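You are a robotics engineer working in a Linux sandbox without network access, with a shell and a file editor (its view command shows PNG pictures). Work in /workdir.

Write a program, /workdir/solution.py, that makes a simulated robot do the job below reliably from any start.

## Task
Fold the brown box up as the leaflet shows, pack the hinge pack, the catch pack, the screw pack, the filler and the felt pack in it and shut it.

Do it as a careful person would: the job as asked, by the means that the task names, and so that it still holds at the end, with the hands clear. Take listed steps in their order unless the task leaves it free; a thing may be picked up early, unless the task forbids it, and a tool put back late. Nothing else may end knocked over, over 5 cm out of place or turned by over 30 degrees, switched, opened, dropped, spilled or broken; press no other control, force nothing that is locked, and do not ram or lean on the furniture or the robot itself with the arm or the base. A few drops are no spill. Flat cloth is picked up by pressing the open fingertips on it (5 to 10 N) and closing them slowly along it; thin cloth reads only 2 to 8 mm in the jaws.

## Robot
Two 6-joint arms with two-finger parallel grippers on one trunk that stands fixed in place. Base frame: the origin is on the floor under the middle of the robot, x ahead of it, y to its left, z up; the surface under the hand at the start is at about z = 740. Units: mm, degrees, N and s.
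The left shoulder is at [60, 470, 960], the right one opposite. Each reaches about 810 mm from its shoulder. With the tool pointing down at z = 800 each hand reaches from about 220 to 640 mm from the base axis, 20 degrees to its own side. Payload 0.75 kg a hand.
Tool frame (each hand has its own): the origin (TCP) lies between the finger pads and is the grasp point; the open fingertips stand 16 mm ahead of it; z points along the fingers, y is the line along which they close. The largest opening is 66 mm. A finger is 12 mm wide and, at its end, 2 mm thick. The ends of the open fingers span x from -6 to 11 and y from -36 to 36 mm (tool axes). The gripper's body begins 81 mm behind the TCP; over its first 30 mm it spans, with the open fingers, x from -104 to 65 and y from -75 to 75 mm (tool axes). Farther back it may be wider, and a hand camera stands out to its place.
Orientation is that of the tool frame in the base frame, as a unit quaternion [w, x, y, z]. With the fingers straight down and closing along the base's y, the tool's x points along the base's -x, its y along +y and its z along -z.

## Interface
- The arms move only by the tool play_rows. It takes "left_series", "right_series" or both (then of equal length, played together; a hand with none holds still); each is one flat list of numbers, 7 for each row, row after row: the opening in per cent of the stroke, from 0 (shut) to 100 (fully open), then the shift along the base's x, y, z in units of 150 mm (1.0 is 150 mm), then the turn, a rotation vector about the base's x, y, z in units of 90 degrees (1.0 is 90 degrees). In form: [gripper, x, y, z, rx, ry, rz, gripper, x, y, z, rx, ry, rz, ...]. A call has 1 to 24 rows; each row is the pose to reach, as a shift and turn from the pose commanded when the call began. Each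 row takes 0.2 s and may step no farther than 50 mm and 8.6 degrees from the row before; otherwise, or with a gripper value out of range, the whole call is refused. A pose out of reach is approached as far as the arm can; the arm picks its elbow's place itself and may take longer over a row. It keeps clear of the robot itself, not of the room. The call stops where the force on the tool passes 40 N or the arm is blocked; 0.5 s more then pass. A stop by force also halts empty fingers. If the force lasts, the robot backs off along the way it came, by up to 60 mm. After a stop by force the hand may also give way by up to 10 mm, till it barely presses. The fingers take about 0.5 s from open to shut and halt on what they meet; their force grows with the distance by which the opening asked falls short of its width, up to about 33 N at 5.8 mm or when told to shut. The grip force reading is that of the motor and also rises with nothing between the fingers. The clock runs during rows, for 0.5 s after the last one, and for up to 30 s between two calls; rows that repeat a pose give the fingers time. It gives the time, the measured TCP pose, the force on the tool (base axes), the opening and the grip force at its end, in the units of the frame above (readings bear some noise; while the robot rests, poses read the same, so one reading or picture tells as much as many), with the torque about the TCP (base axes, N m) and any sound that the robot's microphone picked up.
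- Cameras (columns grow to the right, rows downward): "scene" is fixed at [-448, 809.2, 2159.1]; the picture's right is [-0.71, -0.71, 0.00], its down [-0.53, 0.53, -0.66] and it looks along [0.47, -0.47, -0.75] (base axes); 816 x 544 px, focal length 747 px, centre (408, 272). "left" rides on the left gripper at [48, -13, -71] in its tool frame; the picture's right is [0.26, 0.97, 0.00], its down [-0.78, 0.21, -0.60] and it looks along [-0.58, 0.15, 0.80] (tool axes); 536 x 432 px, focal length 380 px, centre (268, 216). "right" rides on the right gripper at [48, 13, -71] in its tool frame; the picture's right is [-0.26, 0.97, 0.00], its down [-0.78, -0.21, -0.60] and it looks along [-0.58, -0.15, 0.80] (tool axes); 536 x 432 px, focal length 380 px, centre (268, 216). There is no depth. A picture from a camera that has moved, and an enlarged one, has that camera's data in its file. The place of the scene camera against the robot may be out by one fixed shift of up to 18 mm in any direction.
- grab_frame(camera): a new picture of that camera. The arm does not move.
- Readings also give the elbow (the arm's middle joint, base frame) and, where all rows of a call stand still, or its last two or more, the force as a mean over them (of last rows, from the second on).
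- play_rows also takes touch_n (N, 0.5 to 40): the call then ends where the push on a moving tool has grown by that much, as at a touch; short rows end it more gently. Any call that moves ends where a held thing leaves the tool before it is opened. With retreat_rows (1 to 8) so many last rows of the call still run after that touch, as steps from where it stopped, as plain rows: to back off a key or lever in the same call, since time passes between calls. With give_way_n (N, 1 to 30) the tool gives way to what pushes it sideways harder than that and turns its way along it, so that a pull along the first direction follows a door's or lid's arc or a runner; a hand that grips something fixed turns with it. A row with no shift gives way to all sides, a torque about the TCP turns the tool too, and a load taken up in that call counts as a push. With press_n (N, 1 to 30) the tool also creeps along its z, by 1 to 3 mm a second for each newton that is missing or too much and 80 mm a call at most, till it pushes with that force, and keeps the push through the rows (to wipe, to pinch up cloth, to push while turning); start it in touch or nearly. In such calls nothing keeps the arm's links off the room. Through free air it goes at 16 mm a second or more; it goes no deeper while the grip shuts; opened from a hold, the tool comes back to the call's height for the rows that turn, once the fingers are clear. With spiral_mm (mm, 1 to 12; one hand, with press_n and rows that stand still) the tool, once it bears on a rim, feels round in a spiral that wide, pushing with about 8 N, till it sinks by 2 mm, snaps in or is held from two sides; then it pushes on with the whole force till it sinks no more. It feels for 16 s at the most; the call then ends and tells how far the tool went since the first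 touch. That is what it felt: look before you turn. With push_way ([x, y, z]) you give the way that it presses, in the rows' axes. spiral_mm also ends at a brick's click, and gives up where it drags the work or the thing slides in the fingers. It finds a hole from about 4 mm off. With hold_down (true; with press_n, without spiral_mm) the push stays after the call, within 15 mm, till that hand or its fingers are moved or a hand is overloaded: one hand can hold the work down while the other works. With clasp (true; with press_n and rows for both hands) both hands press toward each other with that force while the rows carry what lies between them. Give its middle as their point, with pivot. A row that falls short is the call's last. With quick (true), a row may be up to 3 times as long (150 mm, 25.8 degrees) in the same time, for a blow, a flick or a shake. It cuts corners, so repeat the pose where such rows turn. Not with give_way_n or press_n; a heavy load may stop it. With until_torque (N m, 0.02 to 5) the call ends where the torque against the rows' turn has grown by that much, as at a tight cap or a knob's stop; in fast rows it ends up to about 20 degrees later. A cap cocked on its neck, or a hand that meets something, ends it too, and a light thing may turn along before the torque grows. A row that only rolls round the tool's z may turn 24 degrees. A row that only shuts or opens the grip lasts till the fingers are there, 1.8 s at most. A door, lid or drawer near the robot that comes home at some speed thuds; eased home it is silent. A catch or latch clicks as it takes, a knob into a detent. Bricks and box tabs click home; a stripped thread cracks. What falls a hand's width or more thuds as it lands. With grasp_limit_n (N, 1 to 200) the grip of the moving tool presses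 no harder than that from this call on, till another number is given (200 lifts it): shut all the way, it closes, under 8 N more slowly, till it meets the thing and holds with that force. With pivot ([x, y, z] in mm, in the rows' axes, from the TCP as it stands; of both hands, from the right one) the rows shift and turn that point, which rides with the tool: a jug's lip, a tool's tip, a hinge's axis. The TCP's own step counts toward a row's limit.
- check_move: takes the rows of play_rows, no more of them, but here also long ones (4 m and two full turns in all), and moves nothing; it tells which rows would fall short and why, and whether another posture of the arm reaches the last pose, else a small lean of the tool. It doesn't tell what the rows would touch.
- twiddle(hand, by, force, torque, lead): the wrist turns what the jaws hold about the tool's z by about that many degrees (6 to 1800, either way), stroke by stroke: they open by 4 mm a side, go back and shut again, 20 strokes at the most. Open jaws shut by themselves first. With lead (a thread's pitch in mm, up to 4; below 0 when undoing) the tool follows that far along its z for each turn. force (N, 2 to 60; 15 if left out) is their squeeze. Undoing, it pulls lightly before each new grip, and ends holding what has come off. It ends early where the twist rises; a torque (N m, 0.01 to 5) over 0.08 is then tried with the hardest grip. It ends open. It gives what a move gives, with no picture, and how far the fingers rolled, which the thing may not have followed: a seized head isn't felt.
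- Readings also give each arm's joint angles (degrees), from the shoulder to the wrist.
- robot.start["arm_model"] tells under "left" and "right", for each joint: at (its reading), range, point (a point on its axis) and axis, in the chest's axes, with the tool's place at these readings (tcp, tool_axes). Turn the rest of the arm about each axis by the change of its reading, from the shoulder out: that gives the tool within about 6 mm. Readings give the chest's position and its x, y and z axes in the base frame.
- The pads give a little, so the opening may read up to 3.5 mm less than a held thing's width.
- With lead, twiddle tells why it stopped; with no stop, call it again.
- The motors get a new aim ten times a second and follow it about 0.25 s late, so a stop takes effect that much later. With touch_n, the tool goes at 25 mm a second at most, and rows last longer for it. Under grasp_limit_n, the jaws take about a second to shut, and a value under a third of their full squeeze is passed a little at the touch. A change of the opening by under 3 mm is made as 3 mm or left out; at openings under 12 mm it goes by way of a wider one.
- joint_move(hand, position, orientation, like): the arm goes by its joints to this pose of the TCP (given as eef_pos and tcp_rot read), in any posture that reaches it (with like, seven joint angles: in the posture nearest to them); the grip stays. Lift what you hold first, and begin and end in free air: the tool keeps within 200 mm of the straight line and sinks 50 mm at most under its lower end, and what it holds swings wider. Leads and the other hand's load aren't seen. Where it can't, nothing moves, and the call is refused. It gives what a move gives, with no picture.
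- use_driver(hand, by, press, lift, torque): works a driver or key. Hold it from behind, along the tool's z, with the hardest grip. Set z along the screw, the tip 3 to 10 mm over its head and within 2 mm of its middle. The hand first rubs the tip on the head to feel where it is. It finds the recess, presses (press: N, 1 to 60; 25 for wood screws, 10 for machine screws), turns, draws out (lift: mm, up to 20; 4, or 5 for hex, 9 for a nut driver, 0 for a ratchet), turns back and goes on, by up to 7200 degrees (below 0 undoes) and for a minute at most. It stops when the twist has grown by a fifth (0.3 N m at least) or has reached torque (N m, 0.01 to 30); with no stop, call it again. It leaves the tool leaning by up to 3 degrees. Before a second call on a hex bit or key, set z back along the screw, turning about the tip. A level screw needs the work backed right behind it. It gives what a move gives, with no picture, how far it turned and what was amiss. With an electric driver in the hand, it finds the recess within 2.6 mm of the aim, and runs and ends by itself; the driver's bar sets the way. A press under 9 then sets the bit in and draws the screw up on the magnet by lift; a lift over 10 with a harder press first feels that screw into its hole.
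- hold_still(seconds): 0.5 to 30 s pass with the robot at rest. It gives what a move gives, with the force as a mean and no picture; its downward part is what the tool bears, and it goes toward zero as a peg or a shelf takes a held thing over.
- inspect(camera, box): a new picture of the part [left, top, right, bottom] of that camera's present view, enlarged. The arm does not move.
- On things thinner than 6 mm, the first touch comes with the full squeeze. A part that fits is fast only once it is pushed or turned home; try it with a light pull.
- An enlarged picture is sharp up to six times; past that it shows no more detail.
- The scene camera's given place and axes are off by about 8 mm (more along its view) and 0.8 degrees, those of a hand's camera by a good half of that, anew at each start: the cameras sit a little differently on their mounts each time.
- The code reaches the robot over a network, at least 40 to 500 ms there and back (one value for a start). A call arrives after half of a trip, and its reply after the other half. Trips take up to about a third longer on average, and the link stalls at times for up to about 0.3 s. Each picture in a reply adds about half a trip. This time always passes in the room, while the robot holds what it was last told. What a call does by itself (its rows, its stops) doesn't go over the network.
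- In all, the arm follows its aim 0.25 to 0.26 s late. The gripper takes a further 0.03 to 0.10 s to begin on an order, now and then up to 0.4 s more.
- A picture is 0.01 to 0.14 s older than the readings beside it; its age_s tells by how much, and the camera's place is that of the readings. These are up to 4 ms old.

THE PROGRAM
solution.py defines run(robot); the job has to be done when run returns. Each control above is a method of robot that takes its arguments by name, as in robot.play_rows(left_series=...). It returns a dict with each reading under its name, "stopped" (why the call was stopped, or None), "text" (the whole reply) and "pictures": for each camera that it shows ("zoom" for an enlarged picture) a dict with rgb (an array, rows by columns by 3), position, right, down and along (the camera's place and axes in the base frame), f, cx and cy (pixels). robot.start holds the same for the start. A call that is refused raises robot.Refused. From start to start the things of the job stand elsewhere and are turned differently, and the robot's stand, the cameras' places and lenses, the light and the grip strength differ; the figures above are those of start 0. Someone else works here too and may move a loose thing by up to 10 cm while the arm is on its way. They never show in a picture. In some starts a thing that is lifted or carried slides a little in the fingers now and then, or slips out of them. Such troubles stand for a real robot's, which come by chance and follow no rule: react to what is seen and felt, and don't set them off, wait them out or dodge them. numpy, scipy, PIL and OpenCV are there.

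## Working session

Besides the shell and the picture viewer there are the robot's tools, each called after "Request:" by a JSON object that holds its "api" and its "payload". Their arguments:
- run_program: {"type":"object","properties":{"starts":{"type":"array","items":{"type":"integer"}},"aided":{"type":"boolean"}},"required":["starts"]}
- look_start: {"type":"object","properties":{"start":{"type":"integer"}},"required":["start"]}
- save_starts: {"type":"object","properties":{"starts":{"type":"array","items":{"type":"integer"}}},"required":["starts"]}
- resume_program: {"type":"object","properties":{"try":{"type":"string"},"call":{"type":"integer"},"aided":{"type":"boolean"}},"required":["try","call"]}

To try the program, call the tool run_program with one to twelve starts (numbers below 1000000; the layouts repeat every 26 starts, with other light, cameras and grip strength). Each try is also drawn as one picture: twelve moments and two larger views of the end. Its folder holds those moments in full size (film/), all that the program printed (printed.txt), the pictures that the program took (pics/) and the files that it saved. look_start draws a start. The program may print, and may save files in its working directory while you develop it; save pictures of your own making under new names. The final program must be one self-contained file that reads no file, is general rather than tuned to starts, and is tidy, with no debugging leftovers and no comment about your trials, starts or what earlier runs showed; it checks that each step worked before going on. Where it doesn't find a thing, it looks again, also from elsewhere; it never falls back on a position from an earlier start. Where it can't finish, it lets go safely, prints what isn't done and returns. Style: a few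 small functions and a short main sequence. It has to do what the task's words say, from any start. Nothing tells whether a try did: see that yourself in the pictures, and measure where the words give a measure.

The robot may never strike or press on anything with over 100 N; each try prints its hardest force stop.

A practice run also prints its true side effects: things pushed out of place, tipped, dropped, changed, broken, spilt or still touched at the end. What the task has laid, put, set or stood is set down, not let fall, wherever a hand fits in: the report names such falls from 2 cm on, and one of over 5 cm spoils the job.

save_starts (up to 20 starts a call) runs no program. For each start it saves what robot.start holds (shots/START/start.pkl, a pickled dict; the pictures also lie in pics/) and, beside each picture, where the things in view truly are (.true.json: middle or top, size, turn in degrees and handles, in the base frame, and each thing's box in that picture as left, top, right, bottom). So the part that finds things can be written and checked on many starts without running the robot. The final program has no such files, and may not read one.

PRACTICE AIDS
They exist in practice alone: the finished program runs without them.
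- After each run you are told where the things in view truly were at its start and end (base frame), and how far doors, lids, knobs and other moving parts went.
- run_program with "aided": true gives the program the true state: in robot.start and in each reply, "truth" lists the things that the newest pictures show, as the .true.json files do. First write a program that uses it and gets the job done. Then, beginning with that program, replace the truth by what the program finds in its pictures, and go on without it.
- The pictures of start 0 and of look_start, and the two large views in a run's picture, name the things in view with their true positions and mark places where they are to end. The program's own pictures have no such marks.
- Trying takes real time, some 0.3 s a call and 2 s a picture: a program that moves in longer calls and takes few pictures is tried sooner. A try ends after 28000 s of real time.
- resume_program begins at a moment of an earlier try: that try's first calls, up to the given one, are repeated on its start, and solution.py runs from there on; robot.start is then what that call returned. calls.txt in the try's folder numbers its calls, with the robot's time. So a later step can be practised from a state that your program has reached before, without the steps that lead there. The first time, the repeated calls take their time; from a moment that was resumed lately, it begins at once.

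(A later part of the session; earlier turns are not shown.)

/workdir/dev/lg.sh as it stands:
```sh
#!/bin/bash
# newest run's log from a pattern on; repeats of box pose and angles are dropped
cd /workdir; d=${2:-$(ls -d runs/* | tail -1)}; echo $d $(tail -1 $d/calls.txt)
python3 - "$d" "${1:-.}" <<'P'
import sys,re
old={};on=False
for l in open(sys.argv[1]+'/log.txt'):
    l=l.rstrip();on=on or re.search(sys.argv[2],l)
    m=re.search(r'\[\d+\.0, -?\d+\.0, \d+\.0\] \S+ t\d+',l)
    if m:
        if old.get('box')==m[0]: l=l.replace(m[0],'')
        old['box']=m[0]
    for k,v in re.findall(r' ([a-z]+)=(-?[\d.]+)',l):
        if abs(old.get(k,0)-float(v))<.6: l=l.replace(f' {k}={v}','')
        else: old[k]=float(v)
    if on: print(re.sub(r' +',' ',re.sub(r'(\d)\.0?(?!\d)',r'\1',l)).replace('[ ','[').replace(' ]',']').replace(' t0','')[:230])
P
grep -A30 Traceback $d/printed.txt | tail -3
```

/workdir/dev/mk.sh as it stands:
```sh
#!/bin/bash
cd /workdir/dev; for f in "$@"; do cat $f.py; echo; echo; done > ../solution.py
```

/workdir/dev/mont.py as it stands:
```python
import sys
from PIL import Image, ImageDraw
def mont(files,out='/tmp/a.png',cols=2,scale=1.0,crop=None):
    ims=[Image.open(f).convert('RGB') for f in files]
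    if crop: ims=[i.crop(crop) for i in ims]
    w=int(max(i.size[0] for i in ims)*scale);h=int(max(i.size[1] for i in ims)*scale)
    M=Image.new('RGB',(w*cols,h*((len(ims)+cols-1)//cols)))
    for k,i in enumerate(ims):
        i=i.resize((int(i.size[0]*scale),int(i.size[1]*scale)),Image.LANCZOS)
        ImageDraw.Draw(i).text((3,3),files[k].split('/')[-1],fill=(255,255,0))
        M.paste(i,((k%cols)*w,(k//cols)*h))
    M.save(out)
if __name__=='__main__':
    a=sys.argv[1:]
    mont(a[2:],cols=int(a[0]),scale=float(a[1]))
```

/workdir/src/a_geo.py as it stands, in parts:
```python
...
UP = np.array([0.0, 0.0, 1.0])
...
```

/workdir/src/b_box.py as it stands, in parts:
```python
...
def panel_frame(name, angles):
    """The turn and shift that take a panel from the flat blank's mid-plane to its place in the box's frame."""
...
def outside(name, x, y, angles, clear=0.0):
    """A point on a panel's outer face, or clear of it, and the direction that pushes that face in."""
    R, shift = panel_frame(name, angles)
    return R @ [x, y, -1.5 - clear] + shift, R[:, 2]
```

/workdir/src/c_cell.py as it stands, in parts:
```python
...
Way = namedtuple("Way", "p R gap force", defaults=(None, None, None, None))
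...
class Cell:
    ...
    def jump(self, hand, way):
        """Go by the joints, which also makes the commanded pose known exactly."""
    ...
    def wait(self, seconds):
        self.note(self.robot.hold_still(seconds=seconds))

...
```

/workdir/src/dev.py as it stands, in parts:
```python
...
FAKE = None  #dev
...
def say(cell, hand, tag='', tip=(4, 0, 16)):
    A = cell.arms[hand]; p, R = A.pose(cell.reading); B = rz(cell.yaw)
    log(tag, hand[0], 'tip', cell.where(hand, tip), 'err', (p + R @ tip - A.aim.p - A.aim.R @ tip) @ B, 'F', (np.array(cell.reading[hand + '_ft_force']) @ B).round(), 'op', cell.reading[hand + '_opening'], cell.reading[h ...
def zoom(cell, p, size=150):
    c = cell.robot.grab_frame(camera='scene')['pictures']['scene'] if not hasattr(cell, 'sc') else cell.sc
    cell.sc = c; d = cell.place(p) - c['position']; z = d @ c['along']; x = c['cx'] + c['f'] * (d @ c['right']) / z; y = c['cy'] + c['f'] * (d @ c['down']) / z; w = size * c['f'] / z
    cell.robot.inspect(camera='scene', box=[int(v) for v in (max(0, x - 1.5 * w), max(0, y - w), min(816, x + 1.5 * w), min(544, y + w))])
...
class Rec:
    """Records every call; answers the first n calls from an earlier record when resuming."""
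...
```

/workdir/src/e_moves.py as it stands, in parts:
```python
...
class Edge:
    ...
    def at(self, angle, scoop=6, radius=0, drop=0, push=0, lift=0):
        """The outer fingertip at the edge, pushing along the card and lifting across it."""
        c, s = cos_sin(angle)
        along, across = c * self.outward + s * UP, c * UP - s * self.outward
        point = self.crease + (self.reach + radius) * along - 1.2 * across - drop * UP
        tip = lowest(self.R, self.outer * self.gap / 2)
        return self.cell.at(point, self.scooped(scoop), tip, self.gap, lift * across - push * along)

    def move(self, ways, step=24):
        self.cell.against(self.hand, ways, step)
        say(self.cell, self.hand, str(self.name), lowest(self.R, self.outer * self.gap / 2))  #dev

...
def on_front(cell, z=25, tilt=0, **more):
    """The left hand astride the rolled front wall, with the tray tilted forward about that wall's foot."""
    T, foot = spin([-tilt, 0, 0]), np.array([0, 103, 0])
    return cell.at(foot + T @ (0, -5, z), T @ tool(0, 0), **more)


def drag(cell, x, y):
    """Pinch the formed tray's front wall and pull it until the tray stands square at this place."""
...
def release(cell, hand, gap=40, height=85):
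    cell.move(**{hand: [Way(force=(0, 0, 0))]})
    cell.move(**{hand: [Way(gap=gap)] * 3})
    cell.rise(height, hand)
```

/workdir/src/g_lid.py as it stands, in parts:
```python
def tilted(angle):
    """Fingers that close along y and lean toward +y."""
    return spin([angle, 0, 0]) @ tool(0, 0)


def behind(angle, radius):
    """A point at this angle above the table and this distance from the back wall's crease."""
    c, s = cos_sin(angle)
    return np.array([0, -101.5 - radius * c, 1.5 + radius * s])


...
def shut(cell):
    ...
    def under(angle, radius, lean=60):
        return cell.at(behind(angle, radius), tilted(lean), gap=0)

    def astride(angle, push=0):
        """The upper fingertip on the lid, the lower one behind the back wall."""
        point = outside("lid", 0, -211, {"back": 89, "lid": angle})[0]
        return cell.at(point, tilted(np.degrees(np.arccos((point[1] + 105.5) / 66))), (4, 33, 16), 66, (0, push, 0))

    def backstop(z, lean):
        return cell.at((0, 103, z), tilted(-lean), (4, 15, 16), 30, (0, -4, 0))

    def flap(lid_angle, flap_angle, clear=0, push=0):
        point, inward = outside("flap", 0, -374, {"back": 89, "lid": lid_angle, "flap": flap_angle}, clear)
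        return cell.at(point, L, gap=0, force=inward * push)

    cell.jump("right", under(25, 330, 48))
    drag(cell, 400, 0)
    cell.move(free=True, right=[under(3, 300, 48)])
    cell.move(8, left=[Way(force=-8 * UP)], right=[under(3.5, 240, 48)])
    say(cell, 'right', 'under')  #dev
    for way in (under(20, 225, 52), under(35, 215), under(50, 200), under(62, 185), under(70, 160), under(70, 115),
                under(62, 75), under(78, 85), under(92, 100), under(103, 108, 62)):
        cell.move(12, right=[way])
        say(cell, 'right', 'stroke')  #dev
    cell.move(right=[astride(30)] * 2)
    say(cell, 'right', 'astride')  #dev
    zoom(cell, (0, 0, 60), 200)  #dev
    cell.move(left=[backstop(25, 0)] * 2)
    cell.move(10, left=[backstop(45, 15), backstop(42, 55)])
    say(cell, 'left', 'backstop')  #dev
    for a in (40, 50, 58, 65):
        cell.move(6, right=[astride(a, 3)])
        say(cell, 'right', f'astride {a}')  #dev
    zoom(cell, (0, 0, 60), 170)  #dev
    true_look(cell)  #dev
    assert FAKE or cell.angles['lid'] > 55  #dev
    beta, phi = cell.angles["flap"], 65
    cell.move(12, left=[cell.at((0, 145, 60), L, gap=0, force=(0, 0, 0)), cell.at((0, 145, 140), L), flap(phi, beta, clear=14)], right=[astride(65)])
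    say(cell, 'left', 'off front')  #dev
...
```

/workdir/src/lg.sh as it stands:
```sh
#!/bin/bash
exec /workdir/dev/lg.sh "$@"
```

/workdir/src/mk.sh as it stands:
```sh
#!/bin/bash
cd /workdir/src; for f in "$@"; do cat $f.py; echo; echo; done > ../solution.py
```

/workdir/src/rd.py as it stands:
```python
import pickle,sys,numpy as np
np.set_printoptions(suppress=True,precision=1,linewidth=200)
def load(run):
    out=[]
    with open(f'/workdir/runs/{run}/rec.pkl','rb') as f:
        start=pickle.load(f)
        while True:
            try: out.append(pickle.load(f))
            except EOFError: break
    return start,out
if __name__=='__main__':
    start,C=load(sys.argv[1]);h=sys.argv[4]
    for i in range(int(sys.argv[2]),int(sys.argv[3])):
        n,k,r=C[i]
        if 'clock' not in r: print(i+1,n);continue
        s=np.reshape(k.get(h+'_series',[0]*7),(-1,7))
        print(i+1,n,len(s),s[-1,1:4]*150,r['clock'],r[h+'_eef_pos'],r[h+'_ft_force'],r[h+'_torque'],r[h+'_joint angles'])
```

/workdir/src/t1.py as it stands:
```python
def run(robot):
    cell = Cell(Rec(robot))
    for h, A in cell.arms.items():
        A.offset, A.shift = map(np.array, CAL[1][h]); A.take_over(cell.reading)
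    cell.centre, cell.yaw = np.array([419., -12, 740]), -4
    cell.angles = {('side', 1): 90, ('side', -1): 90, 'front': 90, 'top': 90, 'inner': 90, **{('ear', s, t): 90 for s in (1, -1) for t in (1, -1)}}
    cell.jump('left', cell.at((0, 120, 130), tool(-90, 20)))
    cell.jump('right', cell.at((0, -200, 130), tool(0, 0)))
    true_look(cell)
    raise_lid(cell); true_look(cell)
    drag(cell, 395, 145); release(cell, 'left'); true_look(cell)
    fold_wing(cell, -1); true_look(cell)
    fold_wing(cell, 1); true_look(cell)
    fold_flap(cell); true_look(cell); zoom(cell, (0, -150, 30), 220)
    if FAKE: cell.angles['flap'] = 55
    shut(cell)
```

View /workdir/runs/038_start1/film.png

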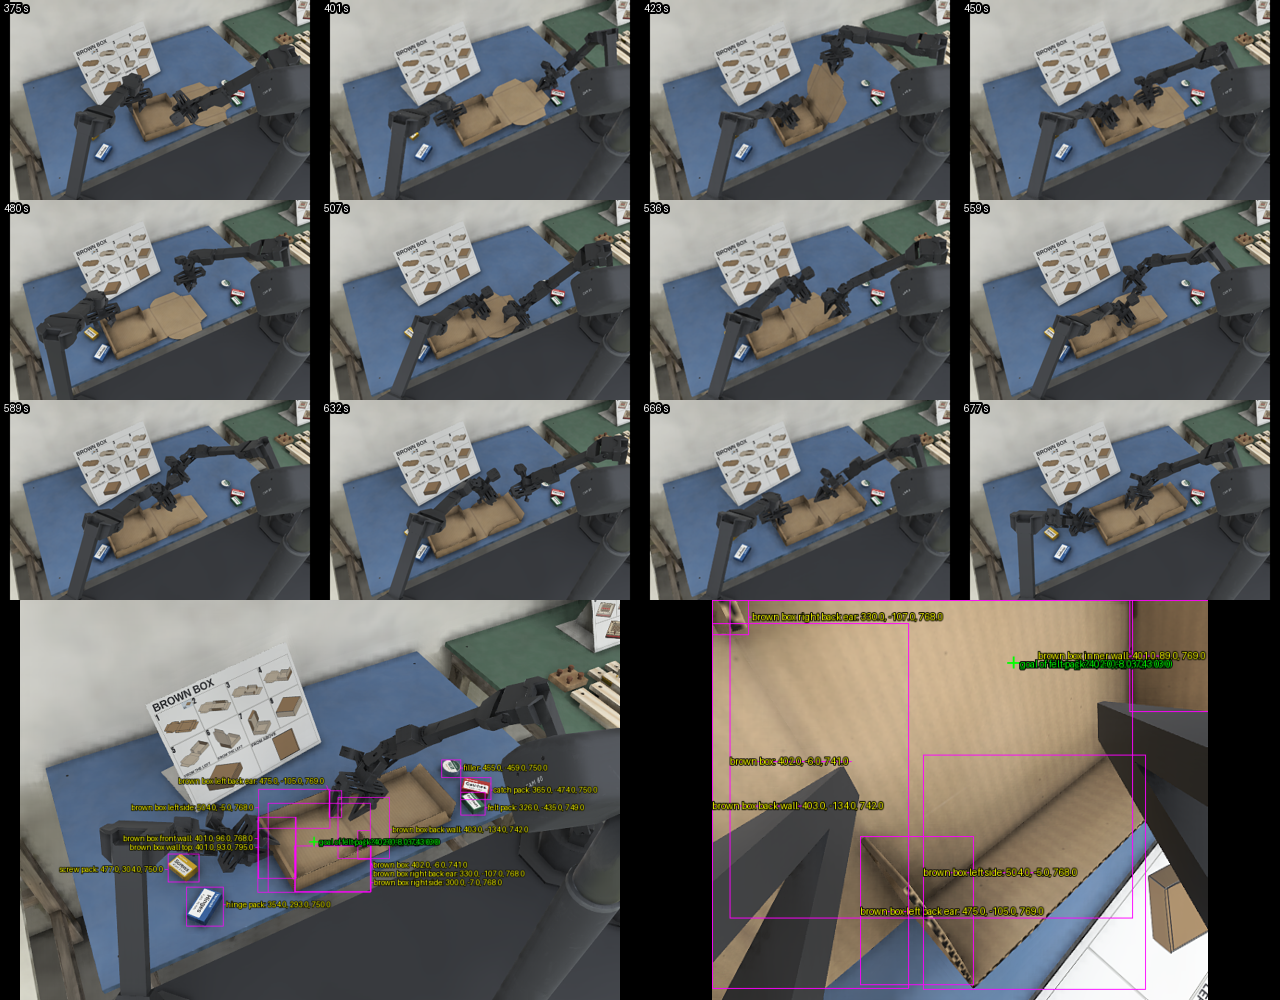

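```bash
cd /workdir/src; python3 - <<'E'
s=open('g_lid.py').read()
old=s[s.index('    cell.jump("right", under(25, 330, 48))'):s.index('    for way in (under(20, 225, 52)')]
new='''    def by_flap(angle, pull=0, gap=0, clear=0):
        bend = cell.angles["flap"] - 0.1 * angle
        R, shift = panel_frame("flap", {"back": angle, "flap": bend})
        force = pull * (behind(angle, 1) - behind(angle, 0))
        return cell.at(R @ (0, -384 - clear, 0) + shift, tilted(90 - angle - bend), (4, 0, 0), gap, force)

    cell.jump("right", by_flap(20, clear=60))
    drag(cell, 400, 0)
    cell.move(free=True, right=[by_flap(0, gap=44, clear=50)])
    cell.move(10, left=[Way(force=-8 * UP)], right=[by_flap(0, gap=44)])
    cell.move(right=[Way(gap=0)] * 3)
    say(cell, 'right', 'flap')  #dev
    for a, pull in ((4, 5), (8, 8), (15, 8), (25, 8), (35, 8), (45, 7), (55, 6), (65, 6)):
        cell.move(15, right=[by_flap(a, pull)])
        say(cell, 'right', f'up {a}')  #dev
    cell.wait(8)
    cell.move(15, right=[by_flap(a, 3) for a in (55, 45, 35)] + [by_flap(30)])
    cell.move(right=[Way(gap=50)] * 3)
    say(cell, 'right', 'let go')  #dev
    cell.move(15, right=[by_flap(30, gap=50, clear=45), under(25, 320, 48), under(8, 300, 48), under(8, 230, 48)])
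    say(cell, 'right', 'under')  #dev
'''
s=s.replace(old,new)
open('g_lid.py','w').write(s)
t=open('t1.py').read()
t=t.replace("Rec(robot)","Rec(robot, '038_start1', 134)")
open('t1.py','w').write(t)
E
./mk.sh a_geo b_box dev c_cell e_moves g_lid t1; python3 fake.py 1 2>&1 | tail -22
```

```text
19 raise_lid:531/hold:413 {'l cam top': 5, 'l cam inner': 5}
20 raise_lid:533 {'l cam top': 7, 'l cam inner': 5}
21 raise_lid:533 {'l cam top': 7, 'l cam inner': 5}
22 raise_lid:533 {'l cam top': 7, 'l cam inner': 5}
23 raise_lid:533 {'l cam top': 7, 'l cam inner': 5}
24 raise_lid:533 {'l cam top': 7, 'l cam inner': 5}
25 raise_lid:533 {'l cam top': 7, 'l cam inner': 5}
26 raise_lid:533 {'l cam top': 7, 'l cam inner': 5}
27 raise_lid:533 {'l cam top': 7, 'l cam inner': 5}
28 raise_lid:533 {'l cam top': 7, 'l cam inner': 5}
29 raise_lid:533 {'l cam top': 7, 'l cam inner': 5}
32 raise_lid:537 {'l cam top': 7, 'l cam inner': 5}
33 raise_lid:537 {'l cam top': 7, 'l cam inner': 5}
34 raise_lid:537 {'l cam top': 7, 'l cam inner': 5}
35 raise_lid:537 {'l cam top': 7, 'l cam inner': 5}
36 raise_lid:537 {'l cam top': 7, 'l cam inner': 5}
37 raise_lid:537 {'l cam top': 7, 'l cam inner': 5}
38 raise_lid:539 {'l cam top': 7, 'l cam inner': 5}
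47 raise_lid:550/rise:398 {'l cam top': 7, 'l cam inner': 5}
131 fold_flap:568/bend_over:463 {'hands': 3}
133 fold_flap:568/bend_over:467 {'hands': 3}
fake ok 376.5000000000002 192
```

Request:
{"api": "resume_program", "payload": {"try": "038_start1", "call": 328, "aided": true}}

```text
start 1: the program crashed; ended at 711 s after 43 calls; force stops 0; side effects: none; picture: runs/039_start1/film.png
truly, at the start (base frame, mm): brown box middle [407.0, 13.0, 741.0], turned 170.0 degrees; hinge pack middle [354.0, 287.0, 750.0], turned 129.0 degrees; brown box inside top [407.0, 12.0, 743.0], turned 170.0 degrees; catch pack middle [364.0, -473.0, 750.0], turned -135.0 degrees; screw pack middle [477.0, 304.0, 750.0], turned -156.0 degrees; filler middle [455.0, -459.0, 750.0], turned 169.0 degrees; felt pack middle [325.0, -393.0, 749.0], turned 177.0 degrees; brown box lid middle [361.0, -234.0, 741.0], turned to 0.0 degrees (shut 90.0, open 0.0); brown box right side middle [281.0, 37.0, 741.0], turned to 0.0 degrees (shut 90.0, open 0.0); brown box right lid wing middle [245.0, -216.0, 741.0], turned to 0.0 degrees (shut 90.0, open 0.0); brown box right front ear middle [304.0, 162.0, 741.0], turned to -0.0 degrees (shut 90.0, open 0.0); brown box back wall middle [384.0, -113.0, 741.0], turned to -0.0 degrees (shut 90.0, open 0.0); brown box lid flap middle [340.0, -350.0, 741.0], turned to 0.0 degrees (shut 90.0, open 0.0); brown box left lid wing middle [477.0, -259.0, 741.0], turned to 0.0 degrees (shut 90.0, open 0.0); brown box right back ear middle [258.0, -89.0, 741.0], turned to 0.0 degrees (shut 90.0, open 0.0); brown box front wall middle [430.0, 139.0, 741.0], turned to -0.0 degrees (shut 90.0, open 0.0)
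truly, at the end (base frame, mm): brown box middle [403.0, -3.0, 741.0], turned 180.0 degrees; hinge pack middle [354.0, 293.0, 750.0], turned 130.0 degrees; brown box inside top [403.0, -5.0, 743.0], turned 180.0 degrees; catch pack middle [365.0, -474.0, 750.0], turned -135.0 degrees; screw pack middle [477.0, 304.0, 750.0], turned -156.0 degrees; filler middle [455.0, -459.0, 750.0], turned 169.0 degrees; felt pack middle [326.0, -435.0, 749.0], turned 179.0 degrees; brown box wall top middle [403.0, 95.0, 795.0], turned to 83.6 degrees (shut 90.0, open 0.0); brown box front wall middle [403.0, 99.0, 768.0], turned to 89.5 degrees (shut 90.0, open 0.0); brown box inner wall middle [403.0, 91.0, 769.0], turned to 95.6 degrees (shut 90.0, open 0.0); brown box right front ear middle [331.0, 95.0, 768.0], turned to 89.6 degrees (shut 90.0, open 0.0); brown box back wall middle [403.0, -132.0, 743.0], turned to 3.1 degrees (shut 90.0, open 0.0); brown box left back ear middle [475.0, -103.0, 768.0], turned to 87.7 degrees (shut 90.0, open 0.0); brown box right back ear middle [330.0, -104.0, 768.0], turned to 85.6 degrees (shut 90.0, open 0.0); brown box left side middle [505.0, -4.0, 768.0], turned to 89.1 degrees (shut 90.0, open 0.0); brown box right side middle [301.0, -3.0, 768.0], turned to 89.1 degrees (shut 90.0, open 0.0)
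truly, parts that move: brown box lid turns from 90 (shut) to 0 (open) degrees: 0 at the start, -2.3 to 9 on the way, -1.5 at the end; brown box right side turns from 90 (shut) to 0 (open) degrees: 0 at the start, 0 to 89.3 on the way, 89.1 at the end; brown box right lid wing turns from 90 (shut) to 0 (open) degrees: 0 at the start, 0 to 164.1 on the way, 98.2 at the end; brown box right front ear turns from 90 (shut) to 0 (open) degrees: -0 at the start, -0 to 90 on the way, 89.6 at the end; brown box back wall turns from 90 (shut) to 0 (open) degrees: -0 at the start, -0 to 86 on the way, 3.1 at the end; brown box lid flap turns from 90 (shut) to 0 (open) degrees: 0 at the start, -8.2 to 109.5 on the way, 61 at the end; brown box left lid wing turns from 90 (shut) to 0 (open) degrees: 0 at the start, 0 to 170.2 on the way, 101.8 at the end; brown box right back ear turns from 90 (shut) to 0 (open) degrees: 0 at the start, 0 to 85.7 on the way, 85.6 at the end
Traceback (most recent call last):
  File "solution.py", line 667, in run
    shut(cell)
    ~~~~^^^^^^
  File "solution.py", line 627, in shut
    assert FAKE or cell.angles['lid'] > 55  #dev
           ^^^^^^^^^^^^^^^^^^^^^^^^^^^^^^^
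AssertionError
```

```bash
cd /workdir; dev/lg.sh RESUMED | cut -c1-190
```

```text
runs/039_start1 371 710.9 s grab_frame
RESUMED
pinched l tip [-1.1 97.4 24.5] err [-1.1 -0.6 -0.5] F [2 1 8] op 8.4 32.5 [402, 142, 741] 179 iw=95.9 l=-0.6 bw=1.1
dragged l tip [-1.5 99.4 24.8] err [-1.5 1.4 -0.2] F [-4 3 2] op 8.4 32.8 [399, 1, 742] 180 bw=0
flap r tip [1.2 -357.2 19] err [1.2 1.1 0.2] F [-2 -1 10] op 1.9 32.8 [400, 0, 741] 180 lf=57.1 l=-1.4 bw=1.1
up 4 r tip [-0.1 -356.3 35.9] err [-0.1 0.3 -0.6] F [1 5 -3] op 1.9 32.7 [399, -1, 742] 180 lf=58.1 bw=4.4
up 8 r tip [-0.4 -355.3 54.7] err [-0.4 -1.6 0.5] F [-1 6 -3] op 1.9 33.2 [398, -3, 742] 180 bw=9.7
up 15 r tip [-0.6 -348.1 84.7] err [-0.6 -2.6 0.3] F [-1 4 -4] op 1.9 33.3 [398, -3, 743] 180 t1 l=-0.4 bw=15.2
up 25 r tip [-0.1 -331.9 126.2] err [-0.1 -4 0.6] F [-0 3 -5] op 1.9 33.6 [398, -4, 744] 180 t2 fw=90.4 lf=57.4 l=0.6 bw=26.3
up 35 r tip [0.7 -309.4 163.8] err [0.7 -6.2 0.8] F [-2 -0 -2] op 1.9 33 [399, -4, 745] 180 t2 iw=95.3 wt=85.3 l=1.9 bw=34.9
up 45 r tip [2.1 -278.8 197.8] err [2.1 -6.3 2.2] F [-4 -2 -2] op 1.9 33.4 [399, -4, 745] -180 t2 lf=55.6 l=3 bw=43.9
up 55 r tip [2.6 -241.6 226.3] err [2.6 -5.1 3.9] F [-3 -3 -2] op 1.9 32.9 lf=53.9 l=4.9 bw=52.7
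up 65 r tip [2.6 -201.9 247.9] err [2.6 -5.6 5.2] F [-4 -4 -3] op 1.9 33.2 lf=52.1 l=5.9 bw=61.6
let go r tip [1.5 -316.8 147] err [1.5 -0.5 2.3] F [3 1 -1] op 50 0.1 [399, -3, 741] 180 fw=89.6 lf=54.5 l=-1.9 bw=2.2
under r tip [7.4 -327 44.8] err [7.4 2.2 11.2] F [2 0 16] op 0 26.2 [403, 4, 741] -180 fw=90.4 lf=109.5
stroke r tip [4.9 -318.7 81.8] err [4.9 -5.7 3.4] F [5 -5 -1] op 0 26 lf=106.9 l=0.2 bw=9.7
stroke r tip [0.2 -278 127.3] err [0.2 -0.4 2.5] F [2 -0 -2] op 0 25.8 [403, 4, 741] 180 lf=61 l=-1.5 bw=4.3
stroke r tip [1.5 -230.9 156.4] err [1.5 -0.8 1.7] F [0 -0 -2] op 0 25.6 
stroke r tip [1.7 -189.2 166.7] err [1.7 -0.8 1.9] F [-1 -1 -1] op 0 25.8 
stroke r tip [1.1 -157.6 151.9] err [1.1 -1.4 0] F [-3 -2 1] op 0 25.9 bw=3.4
stroke r tip [1.3 -142.3 109.9] err [1.3 -1.4 0.3] F [-2 -2 1] op 0 25.4 
stroke r tip [1.1 -138 67.3] err [1.1 -1.3 -0.4] F [-2 -2 2] op 0 26 [403, 3, 741] 180
stroke r tip [-1.1 -121.1 84] err [-1.1 -1.9 -0.6] F [-1 -1 -2] op 0 25.3 
stroke r tip [-0.9 -100 101.5] err [-0.9 -2 0.1] F [-0 -1 -3] op 0 25.5 
stroke r tip [1 -79 107] err [1 -1.8 0.3] F [-3 -2 1] op 0 26 
astride r tip [1.2 -92.4 76] err [1.2 -1.4 1] F [1 1 2] op 65.9 0.2 
backstop l tip [-3.3 93.5 54.4] err [-3.3 -0.9 0.2] F [0 -0 1] op 30.4 0 [403, -3, 741] 180 wt=83.6 fw=89.5
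astride 40 r tip [-1.3 -86.5 74.1] err [-1.3 0.3 1.9] F [-1 -0 -2] op 65.9 0.1 
astride 50 r tip [-0.3 -83.1 70.1] err [-0.3 0.1 1.7] F [-0 -0 -2] op 65.9 0.1 
astride 58 r tip [0.3 -80.4 66.3] err [0.3 0.4 1.6] F [-0 -1 -2] op 65.9 0 
astride 65 r tip [0.5 -79.1 62] err [0.5 -0.1 1] F [-3 -3 1] op 65.9 0 
look [403.2 -3.4 740] -0.1 
    assert FAKE or cell.angles['lid'] > 55  #dev
           ^^^^^^^^^^^^^^^^^^^^^^^^^^^^^^^
AssertionError
```

```bash
cd /workdir/src; python3 - <<'E'
s=open('g_lid.py').read()
old=s[s.index('    def by_flap('):s.index('    for way in (under(20, 225, 52)')]
new='''    cell.jump("right", under(25, 330, 48))
    drag(cell, 400, 0)
    cell.move(8, left=[on_front(cell, tilt=7)], right=[under(3, 310, 48)])
    say(cell, 'left', 'tilted')  #dev
    cell.move(10, right=[under(3.5, 235, 48)])
    say(cell, 'right', 'under')  #dev
    cell.move(8, left=[on_front(cell), Way(force=-8 * UP)], right=[under(12, 230, 50)])
'''
s=s.replace(old,new)
open('g_lid.py','w').write(s)
E
./mk.sh a_geo b_box dev c_cell e_moves g_lid t1; python3 fake.py 1 2>&1 | tail -3
```

```text
131 fold_flap:568/bend_over:463 {'hands': 3}
133 fold_flap:568/bend_over:467 {'hands': 3}
fake ok 352.1000000000002 181
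```

Request:
{"api": "resume_program", "payload": {"try": "038_start1", "call": 328, "aided": true}}

```text
start 1: the program ran to its end; ended at 725 s after 46 calls; force stops 0; side effects: none; picture: runs/040_start1/film.png
truly, at the start (base frame, mm): brown box middle [407.0, 13.0, 741.0], turned 170.0 degrees; hinge pack middle [354.0, 287.0, 750.0], turned 129.0 degrees; brown box inside top [407.0, 12.0, 743.0], turned 170.0 degrees; catch pack middle [364.0, -473.0, 750.0], turned -135.0 degrees; screw pack middle [477.0, 304.0, 750.0], turned -156.0 degrees; filler middle [455.0, -459.0, 750.0], turned 169.0 degrees; felt pack middle [325.0, -393.0, 749.0], turned 177.0 degrees; brown box lid middle [361.0, -234.0, 741.0], turned to 0.0 degrees (shut 90.0, open 0.0); brown box right side middle [281.0, 37.0, 741.0], turned to 0.0 degrees (shut 90.0, open 0.0); brown box right lid wing middle [245.0, -216.0, 741.0], turned to 0.0 degrees (shut 90.0, open 0.0); brown box right front ear middle [304.0, 162.0, 741.0], turned to -0.0 degrees (shut 90.0, open 0.0); brown box back wall middle [384.0, -113.0, 741.0], turned to -0.0 degrees (shut 90.0, open 0.0); brown box lid flap middle [340.0, -350.0, 741.0], turned to 0.0 degrees (shut 90.0, open 0.0); brown box left lid wing middle [477.0, -259.0, 741.0], turned to 0.0 degrees (shut 90.0, open 0.0); brown box right back ear middle [258.0, -89.0, 741.0], turned to 0.0 degrees (shut 90.0, open 0.0); brown box front wall middle [430.0, 139.0, 741.0], turned to -0.0 degrees (shut 90.0, open 0.0)
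truly, at the end (base frame, mm): brown box middle [408.0, -12.0, 741.0], turned 180.0 degrees; hinge pack middle [354.0, 293.0, 750.0], turned 130.0 degrees; catch pack middle [365.0, -474.0, 750.0], turned -135.0 degrees; screw pack middle [477.0, 304.0, 750.0], turned -156.0 degrees; filler middle [455.0, -459.0, 750.0], turned 169.0 degrees; felt pack middle [326.0, -435.0, 749.0], turned 179.0 degrees; brown box lid flap middle [408.0, 54.0, 917.0], turned to 26.9 degrees (shut 90.0, open 0.0); brown box lid middle [408.0, -44.0, 853.0], turned to 59.9 degrees (shut 90.0, open 0.0); brown box wall top middle [408.0, 87.0, 795.0], turned to 82.6 degrees (shut 90.0, open 0.0); brown box left lid wing middle [501.0, -29.0, 839.0], turned to 101.6 degrees (shut 90.0, open 0.0); brown box right lid wing middle [313.0, -28.0, 839.0], turned to 97.2 degrees (shut 90.0, open 0.0); brown box back wall middle [407.0, -117.0, 768.0], turned to 82.2 degrees (shut 90.0, open 0.0); brown box inner wall middle [408.0, 83.0, 769.0], turned to 96.5 degrees (shut 90.0, open 0.0); brown box front wall middle [408.0, 90.0, 768.0], turned to 89.5 degrees (shut 90.0, open 0.0); brown box right front ear middle [337.0, 87.0, 768.0], turned to 89.6 degrees (shut 90.0, open 0.0); brown box left side middle [509.0, -12.0, 768.0], turned to 91.4 degrees (shut 90.0, open 0.0)
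truly, parts that move: brown box lid turns from 90 (shut) to 0 (open) degrees: 0 at the start, -4 to 88.9 on the way, 59.9 at the end; brown box right side turns from 90 (shut) to 0 (open) degrees: 0 at the start, 0 to 89.2 on the way, 89.2 at the end; brown box right lid wing turns from 90 (shut) to 0 (open) degrees: 0 at the start, 0 to 98.2 on the way, 97.2 at the end; brown box right front ear turns from 90 (shut) to 0 (open) degrees: -0 at the start, -0 to 90 on the way, 89.6 at the end; brown box back wall turns from 90 (shut) to 0 (open) degrees: -0 at the start, -0 to 90.5 on the way, 82.2 at the end; brown box lid flap turns from 90 (shut) to 0 (open) degrees: 0 at the start, 0 to 74.1 on the way, 26.9 at the end; brown box left lid wing turns from 90 (shut) to 0 (open) degrees: 0 at the start, 0 to 103.8 on the way, 101.6 at the end; brown box right back ear turns from 90 (shut) to 0 (open) degrees: 0 at the start, 0 to 107.4 on the way, 89.3 at the end
```

```bash
cd /workdir; dev/lg.sh RESUMED | cut -c1-190
```

```text
runs/040_start1 374 724.5 s inspect
RESUMED
pinched l tip [-3.3 99.6 22.2] err [-3.3 1.6 -2.8] F [-2 2 1] op 8.4 32.7 [402, 145, 742] 179 iw=95.6
dragged l tip [0.5 97.8 24.7] err [0.5 -0.2 -0.3] F [-3 4 -0] op 8.4 33.1 [404, -1, 743] 180 t1 l=-1.1
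tilted l tip [-0.1 100.8 27] err [-0.1 -0.3 1.6] F [2 -3 -3] op 8.4 32.9 [404, 1, 757] -180 t6 iw=96.3 lf=46.3 l=-4 bw=10.8
under r tip [3.3 -343.6 17.2] err [3.3 -7.5 1.4] F [3 -7 0] op 0 26.1 [409, 7, 756] 180 t6 lf=70.3
stroke r tip [3.9 -324.6 81] err [3.9 -11.7 2.6] F [2 -13 2] op 0 25.7 [409, 9, 741] -180 fw=90.4 lf=60.3 wt=83.9 l=2.4 bw=17.6
stroke r tip [5.9 -286 132.4] err [5.9 -8.4 7.6] F [2 -8 4] op 0 26.2 [409, 10, 741] -180 lf=58.9 l=43 bw=0
stroke r tip [6.8 -233.5 172.5] err [6.8 -3.5 17.8] F [-4 -9 13] op 0 26.1 l=62.8
stroke r tip [2.6 -189.3 180.2] err [2.6 -0.9 15.4] F [-3 -1 0] op 0 26 [407, 5, 741] -180 l=49.6 bw=25.4
stroke r tip [0.3 -158.6 151.2] err [0.3 -2.4 -0.6] F [-3 -2 1] op 0 25.6 bw=33.1
stroke r tip [0.4 -143 109.1] err [0.4 -2.2 -0.5] F [-3 -3 1] op 0 25.5 [407, 4, 741] -180 bw=38
stroke r tip [1.4 -139.5 67.7] err [1.4 -2.8 0] F [-2 -4 2] op 0 25.9 l=48.9 bw=40.2
stroke r tip [-0.9 -122.4 83.6] err [-0.9 -3.3 -1.1] F [-1 -2 -2] op 0 25.5 bw=53 rbe=86.8
stroke r tip [0.2 -101.9 101] err [0.2 -3.9 -0.4] F [-0 -2 -2] op 0 25.9 l=55.3 bw=58.8
stroke r tip [1.5 -79.4 105.7] err [1.5 -2.2 -1] F [-3 -3 1] op 0 25.8 bw=69.7 rbe=88.1
astride r tip [10.9 -90 101.5] err [10.9 0.9 26.5] F [-3 -6 22] op 63.4 0 l=56.2 lbe=89.6 rbe=89.5
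backstop l tip [2.6 97.5 52.3] err [2.6 3.1 -2] F [0 6 1] op 30.9 1.9 [407, 4, 745] -180 t2 wt=82.6 l=55.6 bw=72.4 lbe=96.8 llw=100.8 rbe=95.8
astride 40 r tip [10.2 -88.6 92.6] err [10.2 -1.8 20.5] F [1 -6 9] op 65.1 0 
astride 50 r tip [10.3 -83.1 90.8] err [10.3 0.1 22.4] F [0 -7 10] op 65.9 0.4 [407, 4, 741] 180 bw=73.9 lbe=99.9 rbe=97.8
astride 58 r tip [10.2 -78.8 90.4] err [10.2 1.9 25.6] F [-0 -7 11] op 65.9 0.1 bw=77.3 lbe=107.3 rbe=105.2
astride 65 r tip [10.4 -73.6 89] err [10.4 5.3 27.9] F [-5 -9 20] op 65.9 0.2 l=57.5 bw=80.2 lbe=108.3 llw=103.8 rbe=107
look [407 3.7 740] 0 rlw=97.1 lf=58.3
off front l tip [-0.3 101.4 138.9] err [-0.3 -0.3 0.5] F [-3 1 1] op 0 25.8 [407, -5, 741] 180 bw=87.5 l=86.7 lf=54.3 rbe=89.5 fw=89.5 llw=101.7 ls=91.4
on flap l tip [-0.2 92.5 123.3] err [-0.2 -0.2 -1] F [-2 2 2] op 0 25.8 [408, -5, 741] 180
flap 67 80 l tip [-1.9 88.6 111] err [-1.9 -1.4 -1.3] F [-3 2 2] op 0 25.7 
flap 69 95 l tip [-3 82.4 102.6] err [-3 -3.4 0.3] F [-2 2 2] op 0 25.7 lf=53.4 bw=89.6 l=85.3
flap 73 104 l tip [-1.8 79.8 90.2] err [-1.8 -4.9 2] F [-2 1 1] op 0 26.2 [408, -4, 741] 180 bw=90.5
flap 78 104 l tip [-0.6 80.9 76] err [-0.6 -5.9 4.2] F [-0 -0 1] op 0 25.4 
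flap 82 101 l tip [-0.1 82.7 66.5] err [-0.1 -6.3 7.9] F [-1 2 5] op 0 26.2 [408, -4, 741] -180 lf=33.4 l=86.9
let go l tip [1.7 100.8 63.2] err [1.7 -0.3 2.2] F [4 -2 -3] op 0 25.3 lf=37.3
over l tip [-0 69.7 111.2] err [-0 -0.3 1.2] F [-2 1 0] op 0 26 [409, -4, 741] -180 lf=38.3
home l tip [2.7 69.4 61.3] err [2.7 -2.6 6.3] F [-5 3 13] op 0 25.6 lf=8 l=88.9
off l tip [1.4 89.8 112] err [1.4 -0.2 2] F [2 -2 -2] op 0 25.7 [408, -12, 741] 180 lf=26.4 bw=86 l=76.4
end l tip [0.6 90.9 112.9] err [0.6 0.9 2.9] F [2 -1 -2] op 0 25.9 
```

```bash
cd /workdir; ls runs/040_start1/film runs/040_start1/pics | head -40
```

```text
runs/040_start1/film:
00_632s.png
01_632s.png
02_666s.png
03_666s.png
04_666s.png
05_685s.png
06_685s.png
07_722s.png
08_722s.png
09_722s.png
10_725s.png
11_725s.png

runs/040_start1/pics:
384_zoom.json
384_zoom.png
407_zoom.json
407_zoom.png
414_zoom.json
414_zoom.png
415_scene.json
415_scene.png
423_zoom.json
423_zoom.png
432_zoom.json
432_zoom.png
```

View /workdir/runs/040_start1/film.png

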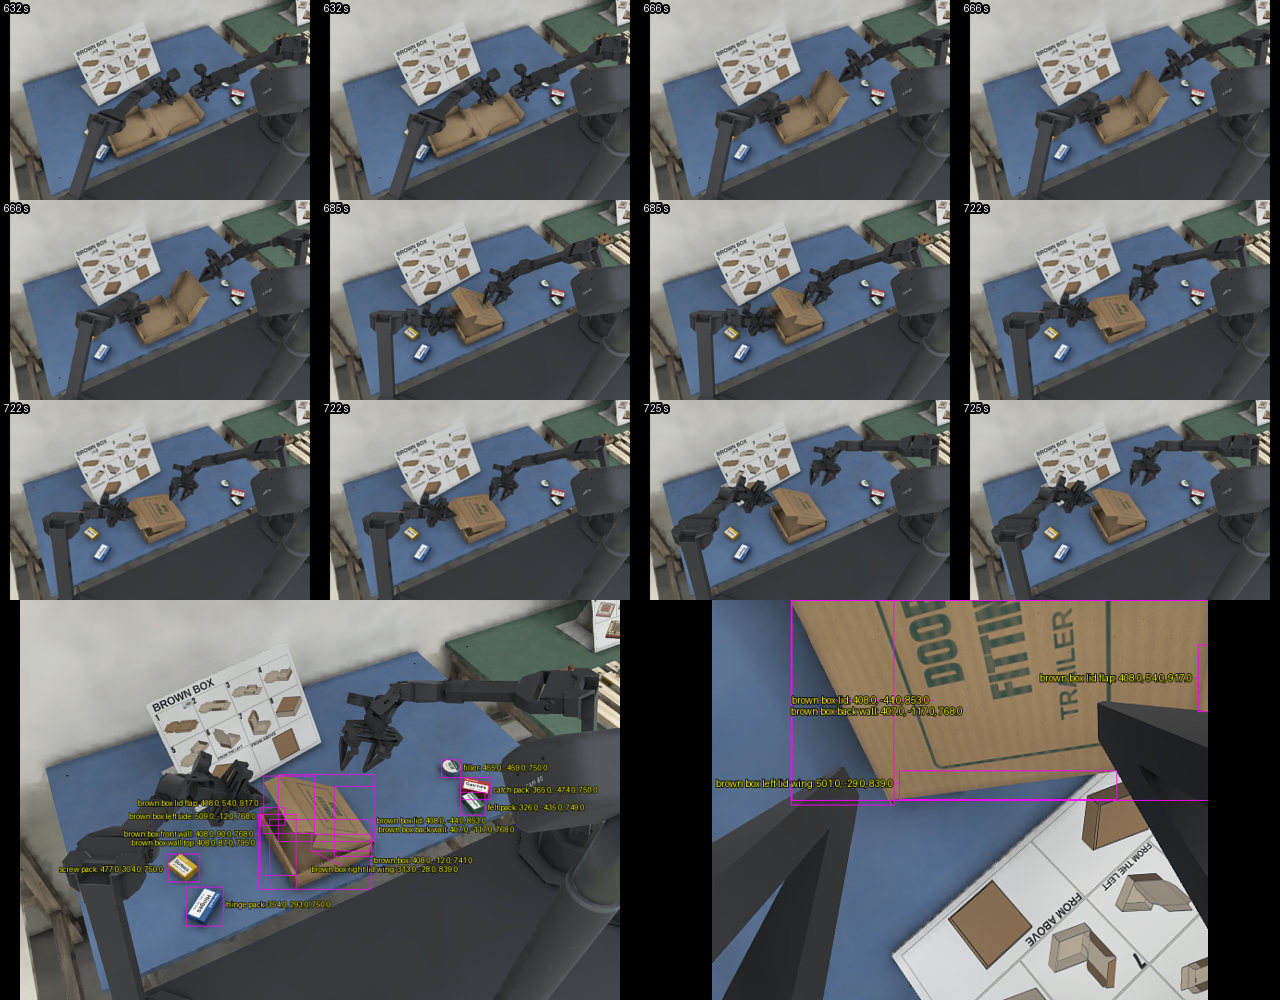

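```bash
cd /workdir; python3 dev/mont.py 2 0.75 runs/040_start1/pics/{407,414,423,432}_zoom.png; python3 src/rd.py 040_start1 138 156 right | cut -c1-200
```

```text
139 play_rows 3 [0. 0. 0.] 647.2 [401.3, -268.9, 889.6] [-2.1, -0.5, 0.4] [-0.07, -0.08, -0.05] [8.9, 15.3, 0.0, 118.9, 59.6, 57.9, -27.8]
140 play_rows 16 [0. 0. 0.] 651.1 [401.6, -268.9, 889.6] [-2.2, -0.5, 1.1] [-0.04, -0.02, -0.01] [8.9, 15.3, 0.0, 118.8, 59.6, 58.0, -27.8]
141 play_rows 13 [ -3.1 -79.8 -63.7] 654.5 [396.9, -347.1, 826.9] [-3.1, 0.2, 1.5] [-0.08, -0.05, -0.06] [-4.1, 24.8, 0.0, 120.6, 57.1, 61.1, -44.4]
142 play_rows 12 [  1.6 -72.7 -57.7] 657.5 [398.3, -418.6, 769.3] [-2.0, 0.5, 1.5] [-0.06, -0.01, -0.05] [-15.7, 36.2, 0.0, 116.2, 52.7, 62.4, -55.2]
143 play_rows 8 [ 4.2 78.6  8.7] 659.7 [404.5, -349.8, 769.7] [2.7, -7.0, 0.4] [0.0, 0.05, 0.12] [-4.7, 35.1, 0.0, 118.7, 62.5, 56.5, -53.3]
144 play_rows 5 [-5.9  8.5 32.2] 661.4 [401.4, -343.4, 800.7] [2.3, -9.0, -0.8] [-0.14, -0.05, -0.06] [-4.2, 30.2, 0.0, 119.7, 61.1, 59.7, -49.8]
145 play_rows 3 [ 1.7 14.4 29.8] 662.6 [404.5, -332.6, 831.6] [1.9, -13.3, 2.3] [-0.12, -0.07, 0.07] [-3.2, 26.0, 0.0, 120.1, 62.4, 62.2, -46.2]
146 play_rows 5 [ 0.8 33.5 45.9] 664.2 [406.0, -295.9, 880.5] [1.9, -8.3, 4.1] [-0.08, -0.05, -0.07] [0.0, 22.0, 0.0, 120.1, 69.6, 68.2, -44.4]
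147 play_rows 5 [ 3.2 46.8 30.5] 665.9 [406.6, -244.4, 918.9] [-3.7, -8.6, 13.2] [0.2, 0.18, 0.21] [8.2, 17.2, 0.0, 118.3, 72.9, 65.8, -36.9]
148 play_rows 4 [-0.7 41.9 11.4] 667.3 [402.3, -200.6, 926.2] [-3.1, -0.9, 0.2] [0.01, 0.04, 0.09] [15.4, 16.8, 0.0, 116.3, 74.7, 61.3, -32.8]
149 play_rows 3 [ -1.7  32.  -27.6] 668.5 [399.9, -169.8, 897.8] [-2.7, -1.9, 0.9] [0.04, 0.03, 0.1] [20.1, 21.8, 0.0, 114.9, 78.8, 57.5, -34.2]
150 play_rows 4 [ -0.3  15.9 -41.6] 670.0 [399.8, -153.8, 856.7] [-2.9, -3.0, 1.0] [0.02, 0.01, 0.08] [22.4, 28.5, 0.0, 114.0, 84.4, 55.2, -41.1]
151 play_rows 4 [ -0.1   4.5 -41.2] 671.5 [400.9, -149.8, 816.4] [-2.4, -3.6, 2.0] [0.04, 0.03, 0.08] [22.8, 35.3, 0.0, 112.6, 88.3, 54.9, -47.7]
152 play_rows 3 [ 1.5 18.1 32.8] 672.7 [398.5, -133.1, 831.7] [-1.0, -1.9, -2.2] [0.12, 0.05, 0.01] [25.2, 33.3, 0.0, 111.6, 87.6, 53.6, -43.9]
153 play_rows 3 [-0.6 20.9 17.5] 673.9 [399.5, -112.9, 848.4] [-0.5, -2.5, -2.4] [0.07, 0.02, 0.03] [27.9, 31.8, 0.0, 109.3, 86.7, 52.1, -39.0]
154 play_rows 2 [ -1.5  20.1 -11.4] 675.0 [400.5, -90.7, 852.5] [-2.8, -3.0, 0.6] [0.05, 0.04, 0.03] [30.2, 33.2, 0.0, 107.4, 90.8, 51.7, -39.5]
155 play_rows 3 [ -3.1 -18.8 -34. ] 676.2 [409.6, -101.4, 848.0] [-3.4, -5.9, 21.5] [-0.31, 0.27, 0.04] [27.5, 35.8, 0.0, 108.1, 96.3, 56.5, -47.3]
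156 inspect
```

View /tmp/a.png

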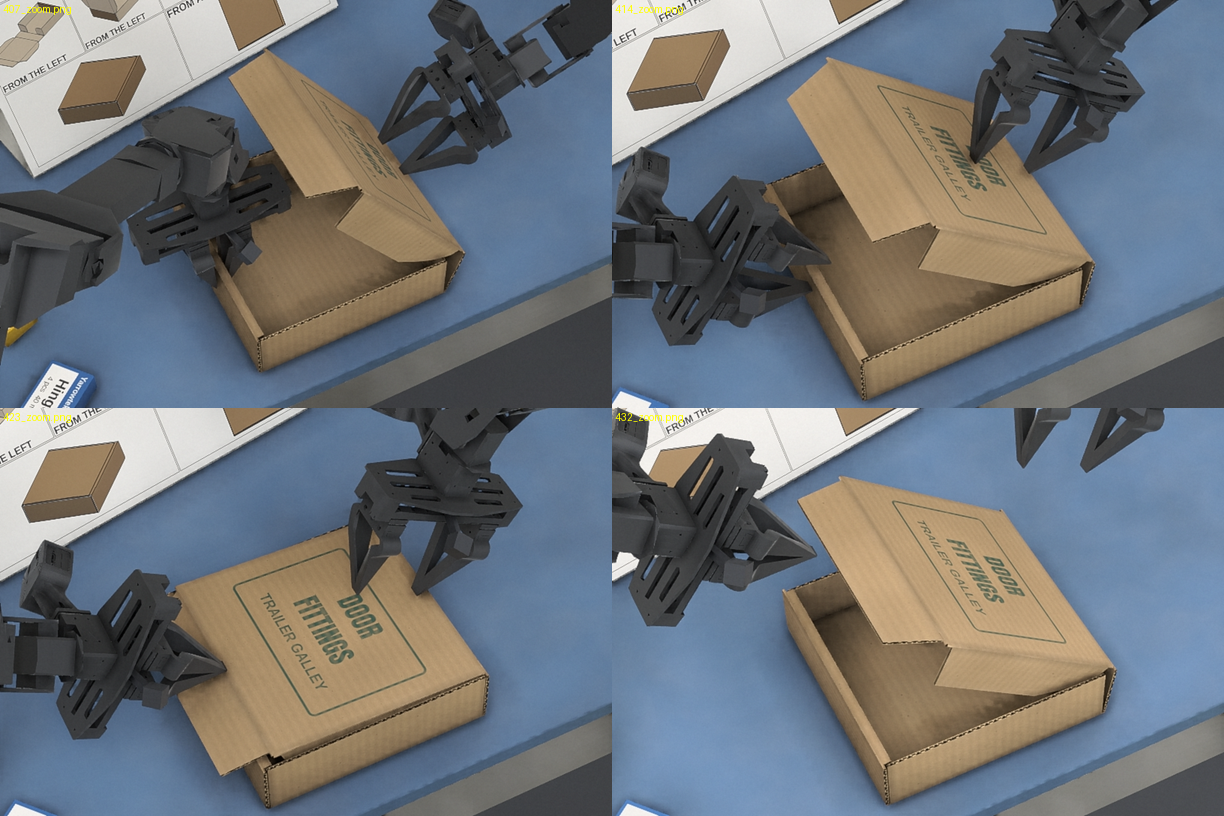

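```bash
cd /workdir/src; python3 - <<'E'
s=open('g_lid.py').read()
old=s[s.index('    def astride(angle, push=0):'):s.index('    for a in (40, 50, 58, 65):')]
new='''    def astride(angle, push=0, back=89):
        """The upper fingertip on the lid, the lower one behind the back wall."""
        point = outside("lid", 0, -211, {"back": back, "lid": angle})[0]
        lean = min(np.degrees(np.arccos((point[1] + 105) / 66)), 62)
        return cell.at(point, tilted(lean), (4, 34, 16), 66, (0, push, 0))

    def flap(lid_angle, flap_angle, clear=0, push=0):
        point, inward = outside("flap", 0, -374, {"back": 89, "lid": lid_angle, "flap": flap_angle}, clear)
        return cell.at(point, L, gap=0, force=inward * push)

    cell.jump("right", under(35, 330, 55))
    drag(cell, 400, 0)
    cell.move(right=[under(20, 350, 60), under(7.5, 310, 63)])
    cell.move(8, left=[on_front(cell, tilt=10)])
    say(cell, 'left', 'tilted')  #dev
    cell.move(10, right=[under(9.5, 230, 63)])
    say(cell, 'right', 'under')  #dev
    cell.move(10, right=[under(20, 230, 72)])
    say(cell, 'right', 'under')  #dev
    cell.move(8, left=[on_front(cell), Way(force=-8 * UP)])
    for way in (under(20, 230, 72), under(35, 228, 72), under(50, 222, 72), under(65, 210, 70), under(72, 165, 65), under(72, 112, 62)):
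        cell.move(12, right=[way])
        say(cell, 'right', 'stroke')  #dev
    for way in (astride(0, back=72), astride(0, back=72), astride(0, back=85), astride(15), astride(30)):
        cell.move(6, right=[way])
        say(cell, 'right', 'astride')  #dev
    zoom(cell, (0, 0, 60), 200)  #dev
    release(cell, "left", 30, 52)
    cell.move(12, left=[cell.at((0, 125, 65), L, gap=0), cell.at((0, 115, 32), L), cell.at((0, 104, 32), L)])
    say(cell, 'left', 'backstop')  #dev
'''
s=s.replace(old,new)
s=s.replace("assert FAKE or cell.angles['lid'] > 55","assert FAKE or 72 > cell.angles['lid'] > 55")
open('g_lid.py','w').write(s)
E
./mk.sh a_geo b_box dev c_cell e_moves g_lid t1; python3 fake.py 1 2>&1 | tail -8
```

```text
35 raise_lid:537 {'l cam top': 7, 'l cam inner': 5}
36 raise_lid:537 {'l cam top': 7, 'l cam inner': 5}
37 raise_lid:537 {'l cam top': 7, 'l cam inner': 5}
38 raise_lid:539 {'l cam top': 7, 'l cam inner': 5}
47 raise_lid:550/rise:398 {'l cam top': 7, 'l cam inner': 5}
131 fold_flap:568/bend_over:463 {'hands': 3}
133 fold_flap:568/bend_over:467 {'hands': 3}
fake ok 356.4000000000001 184
```

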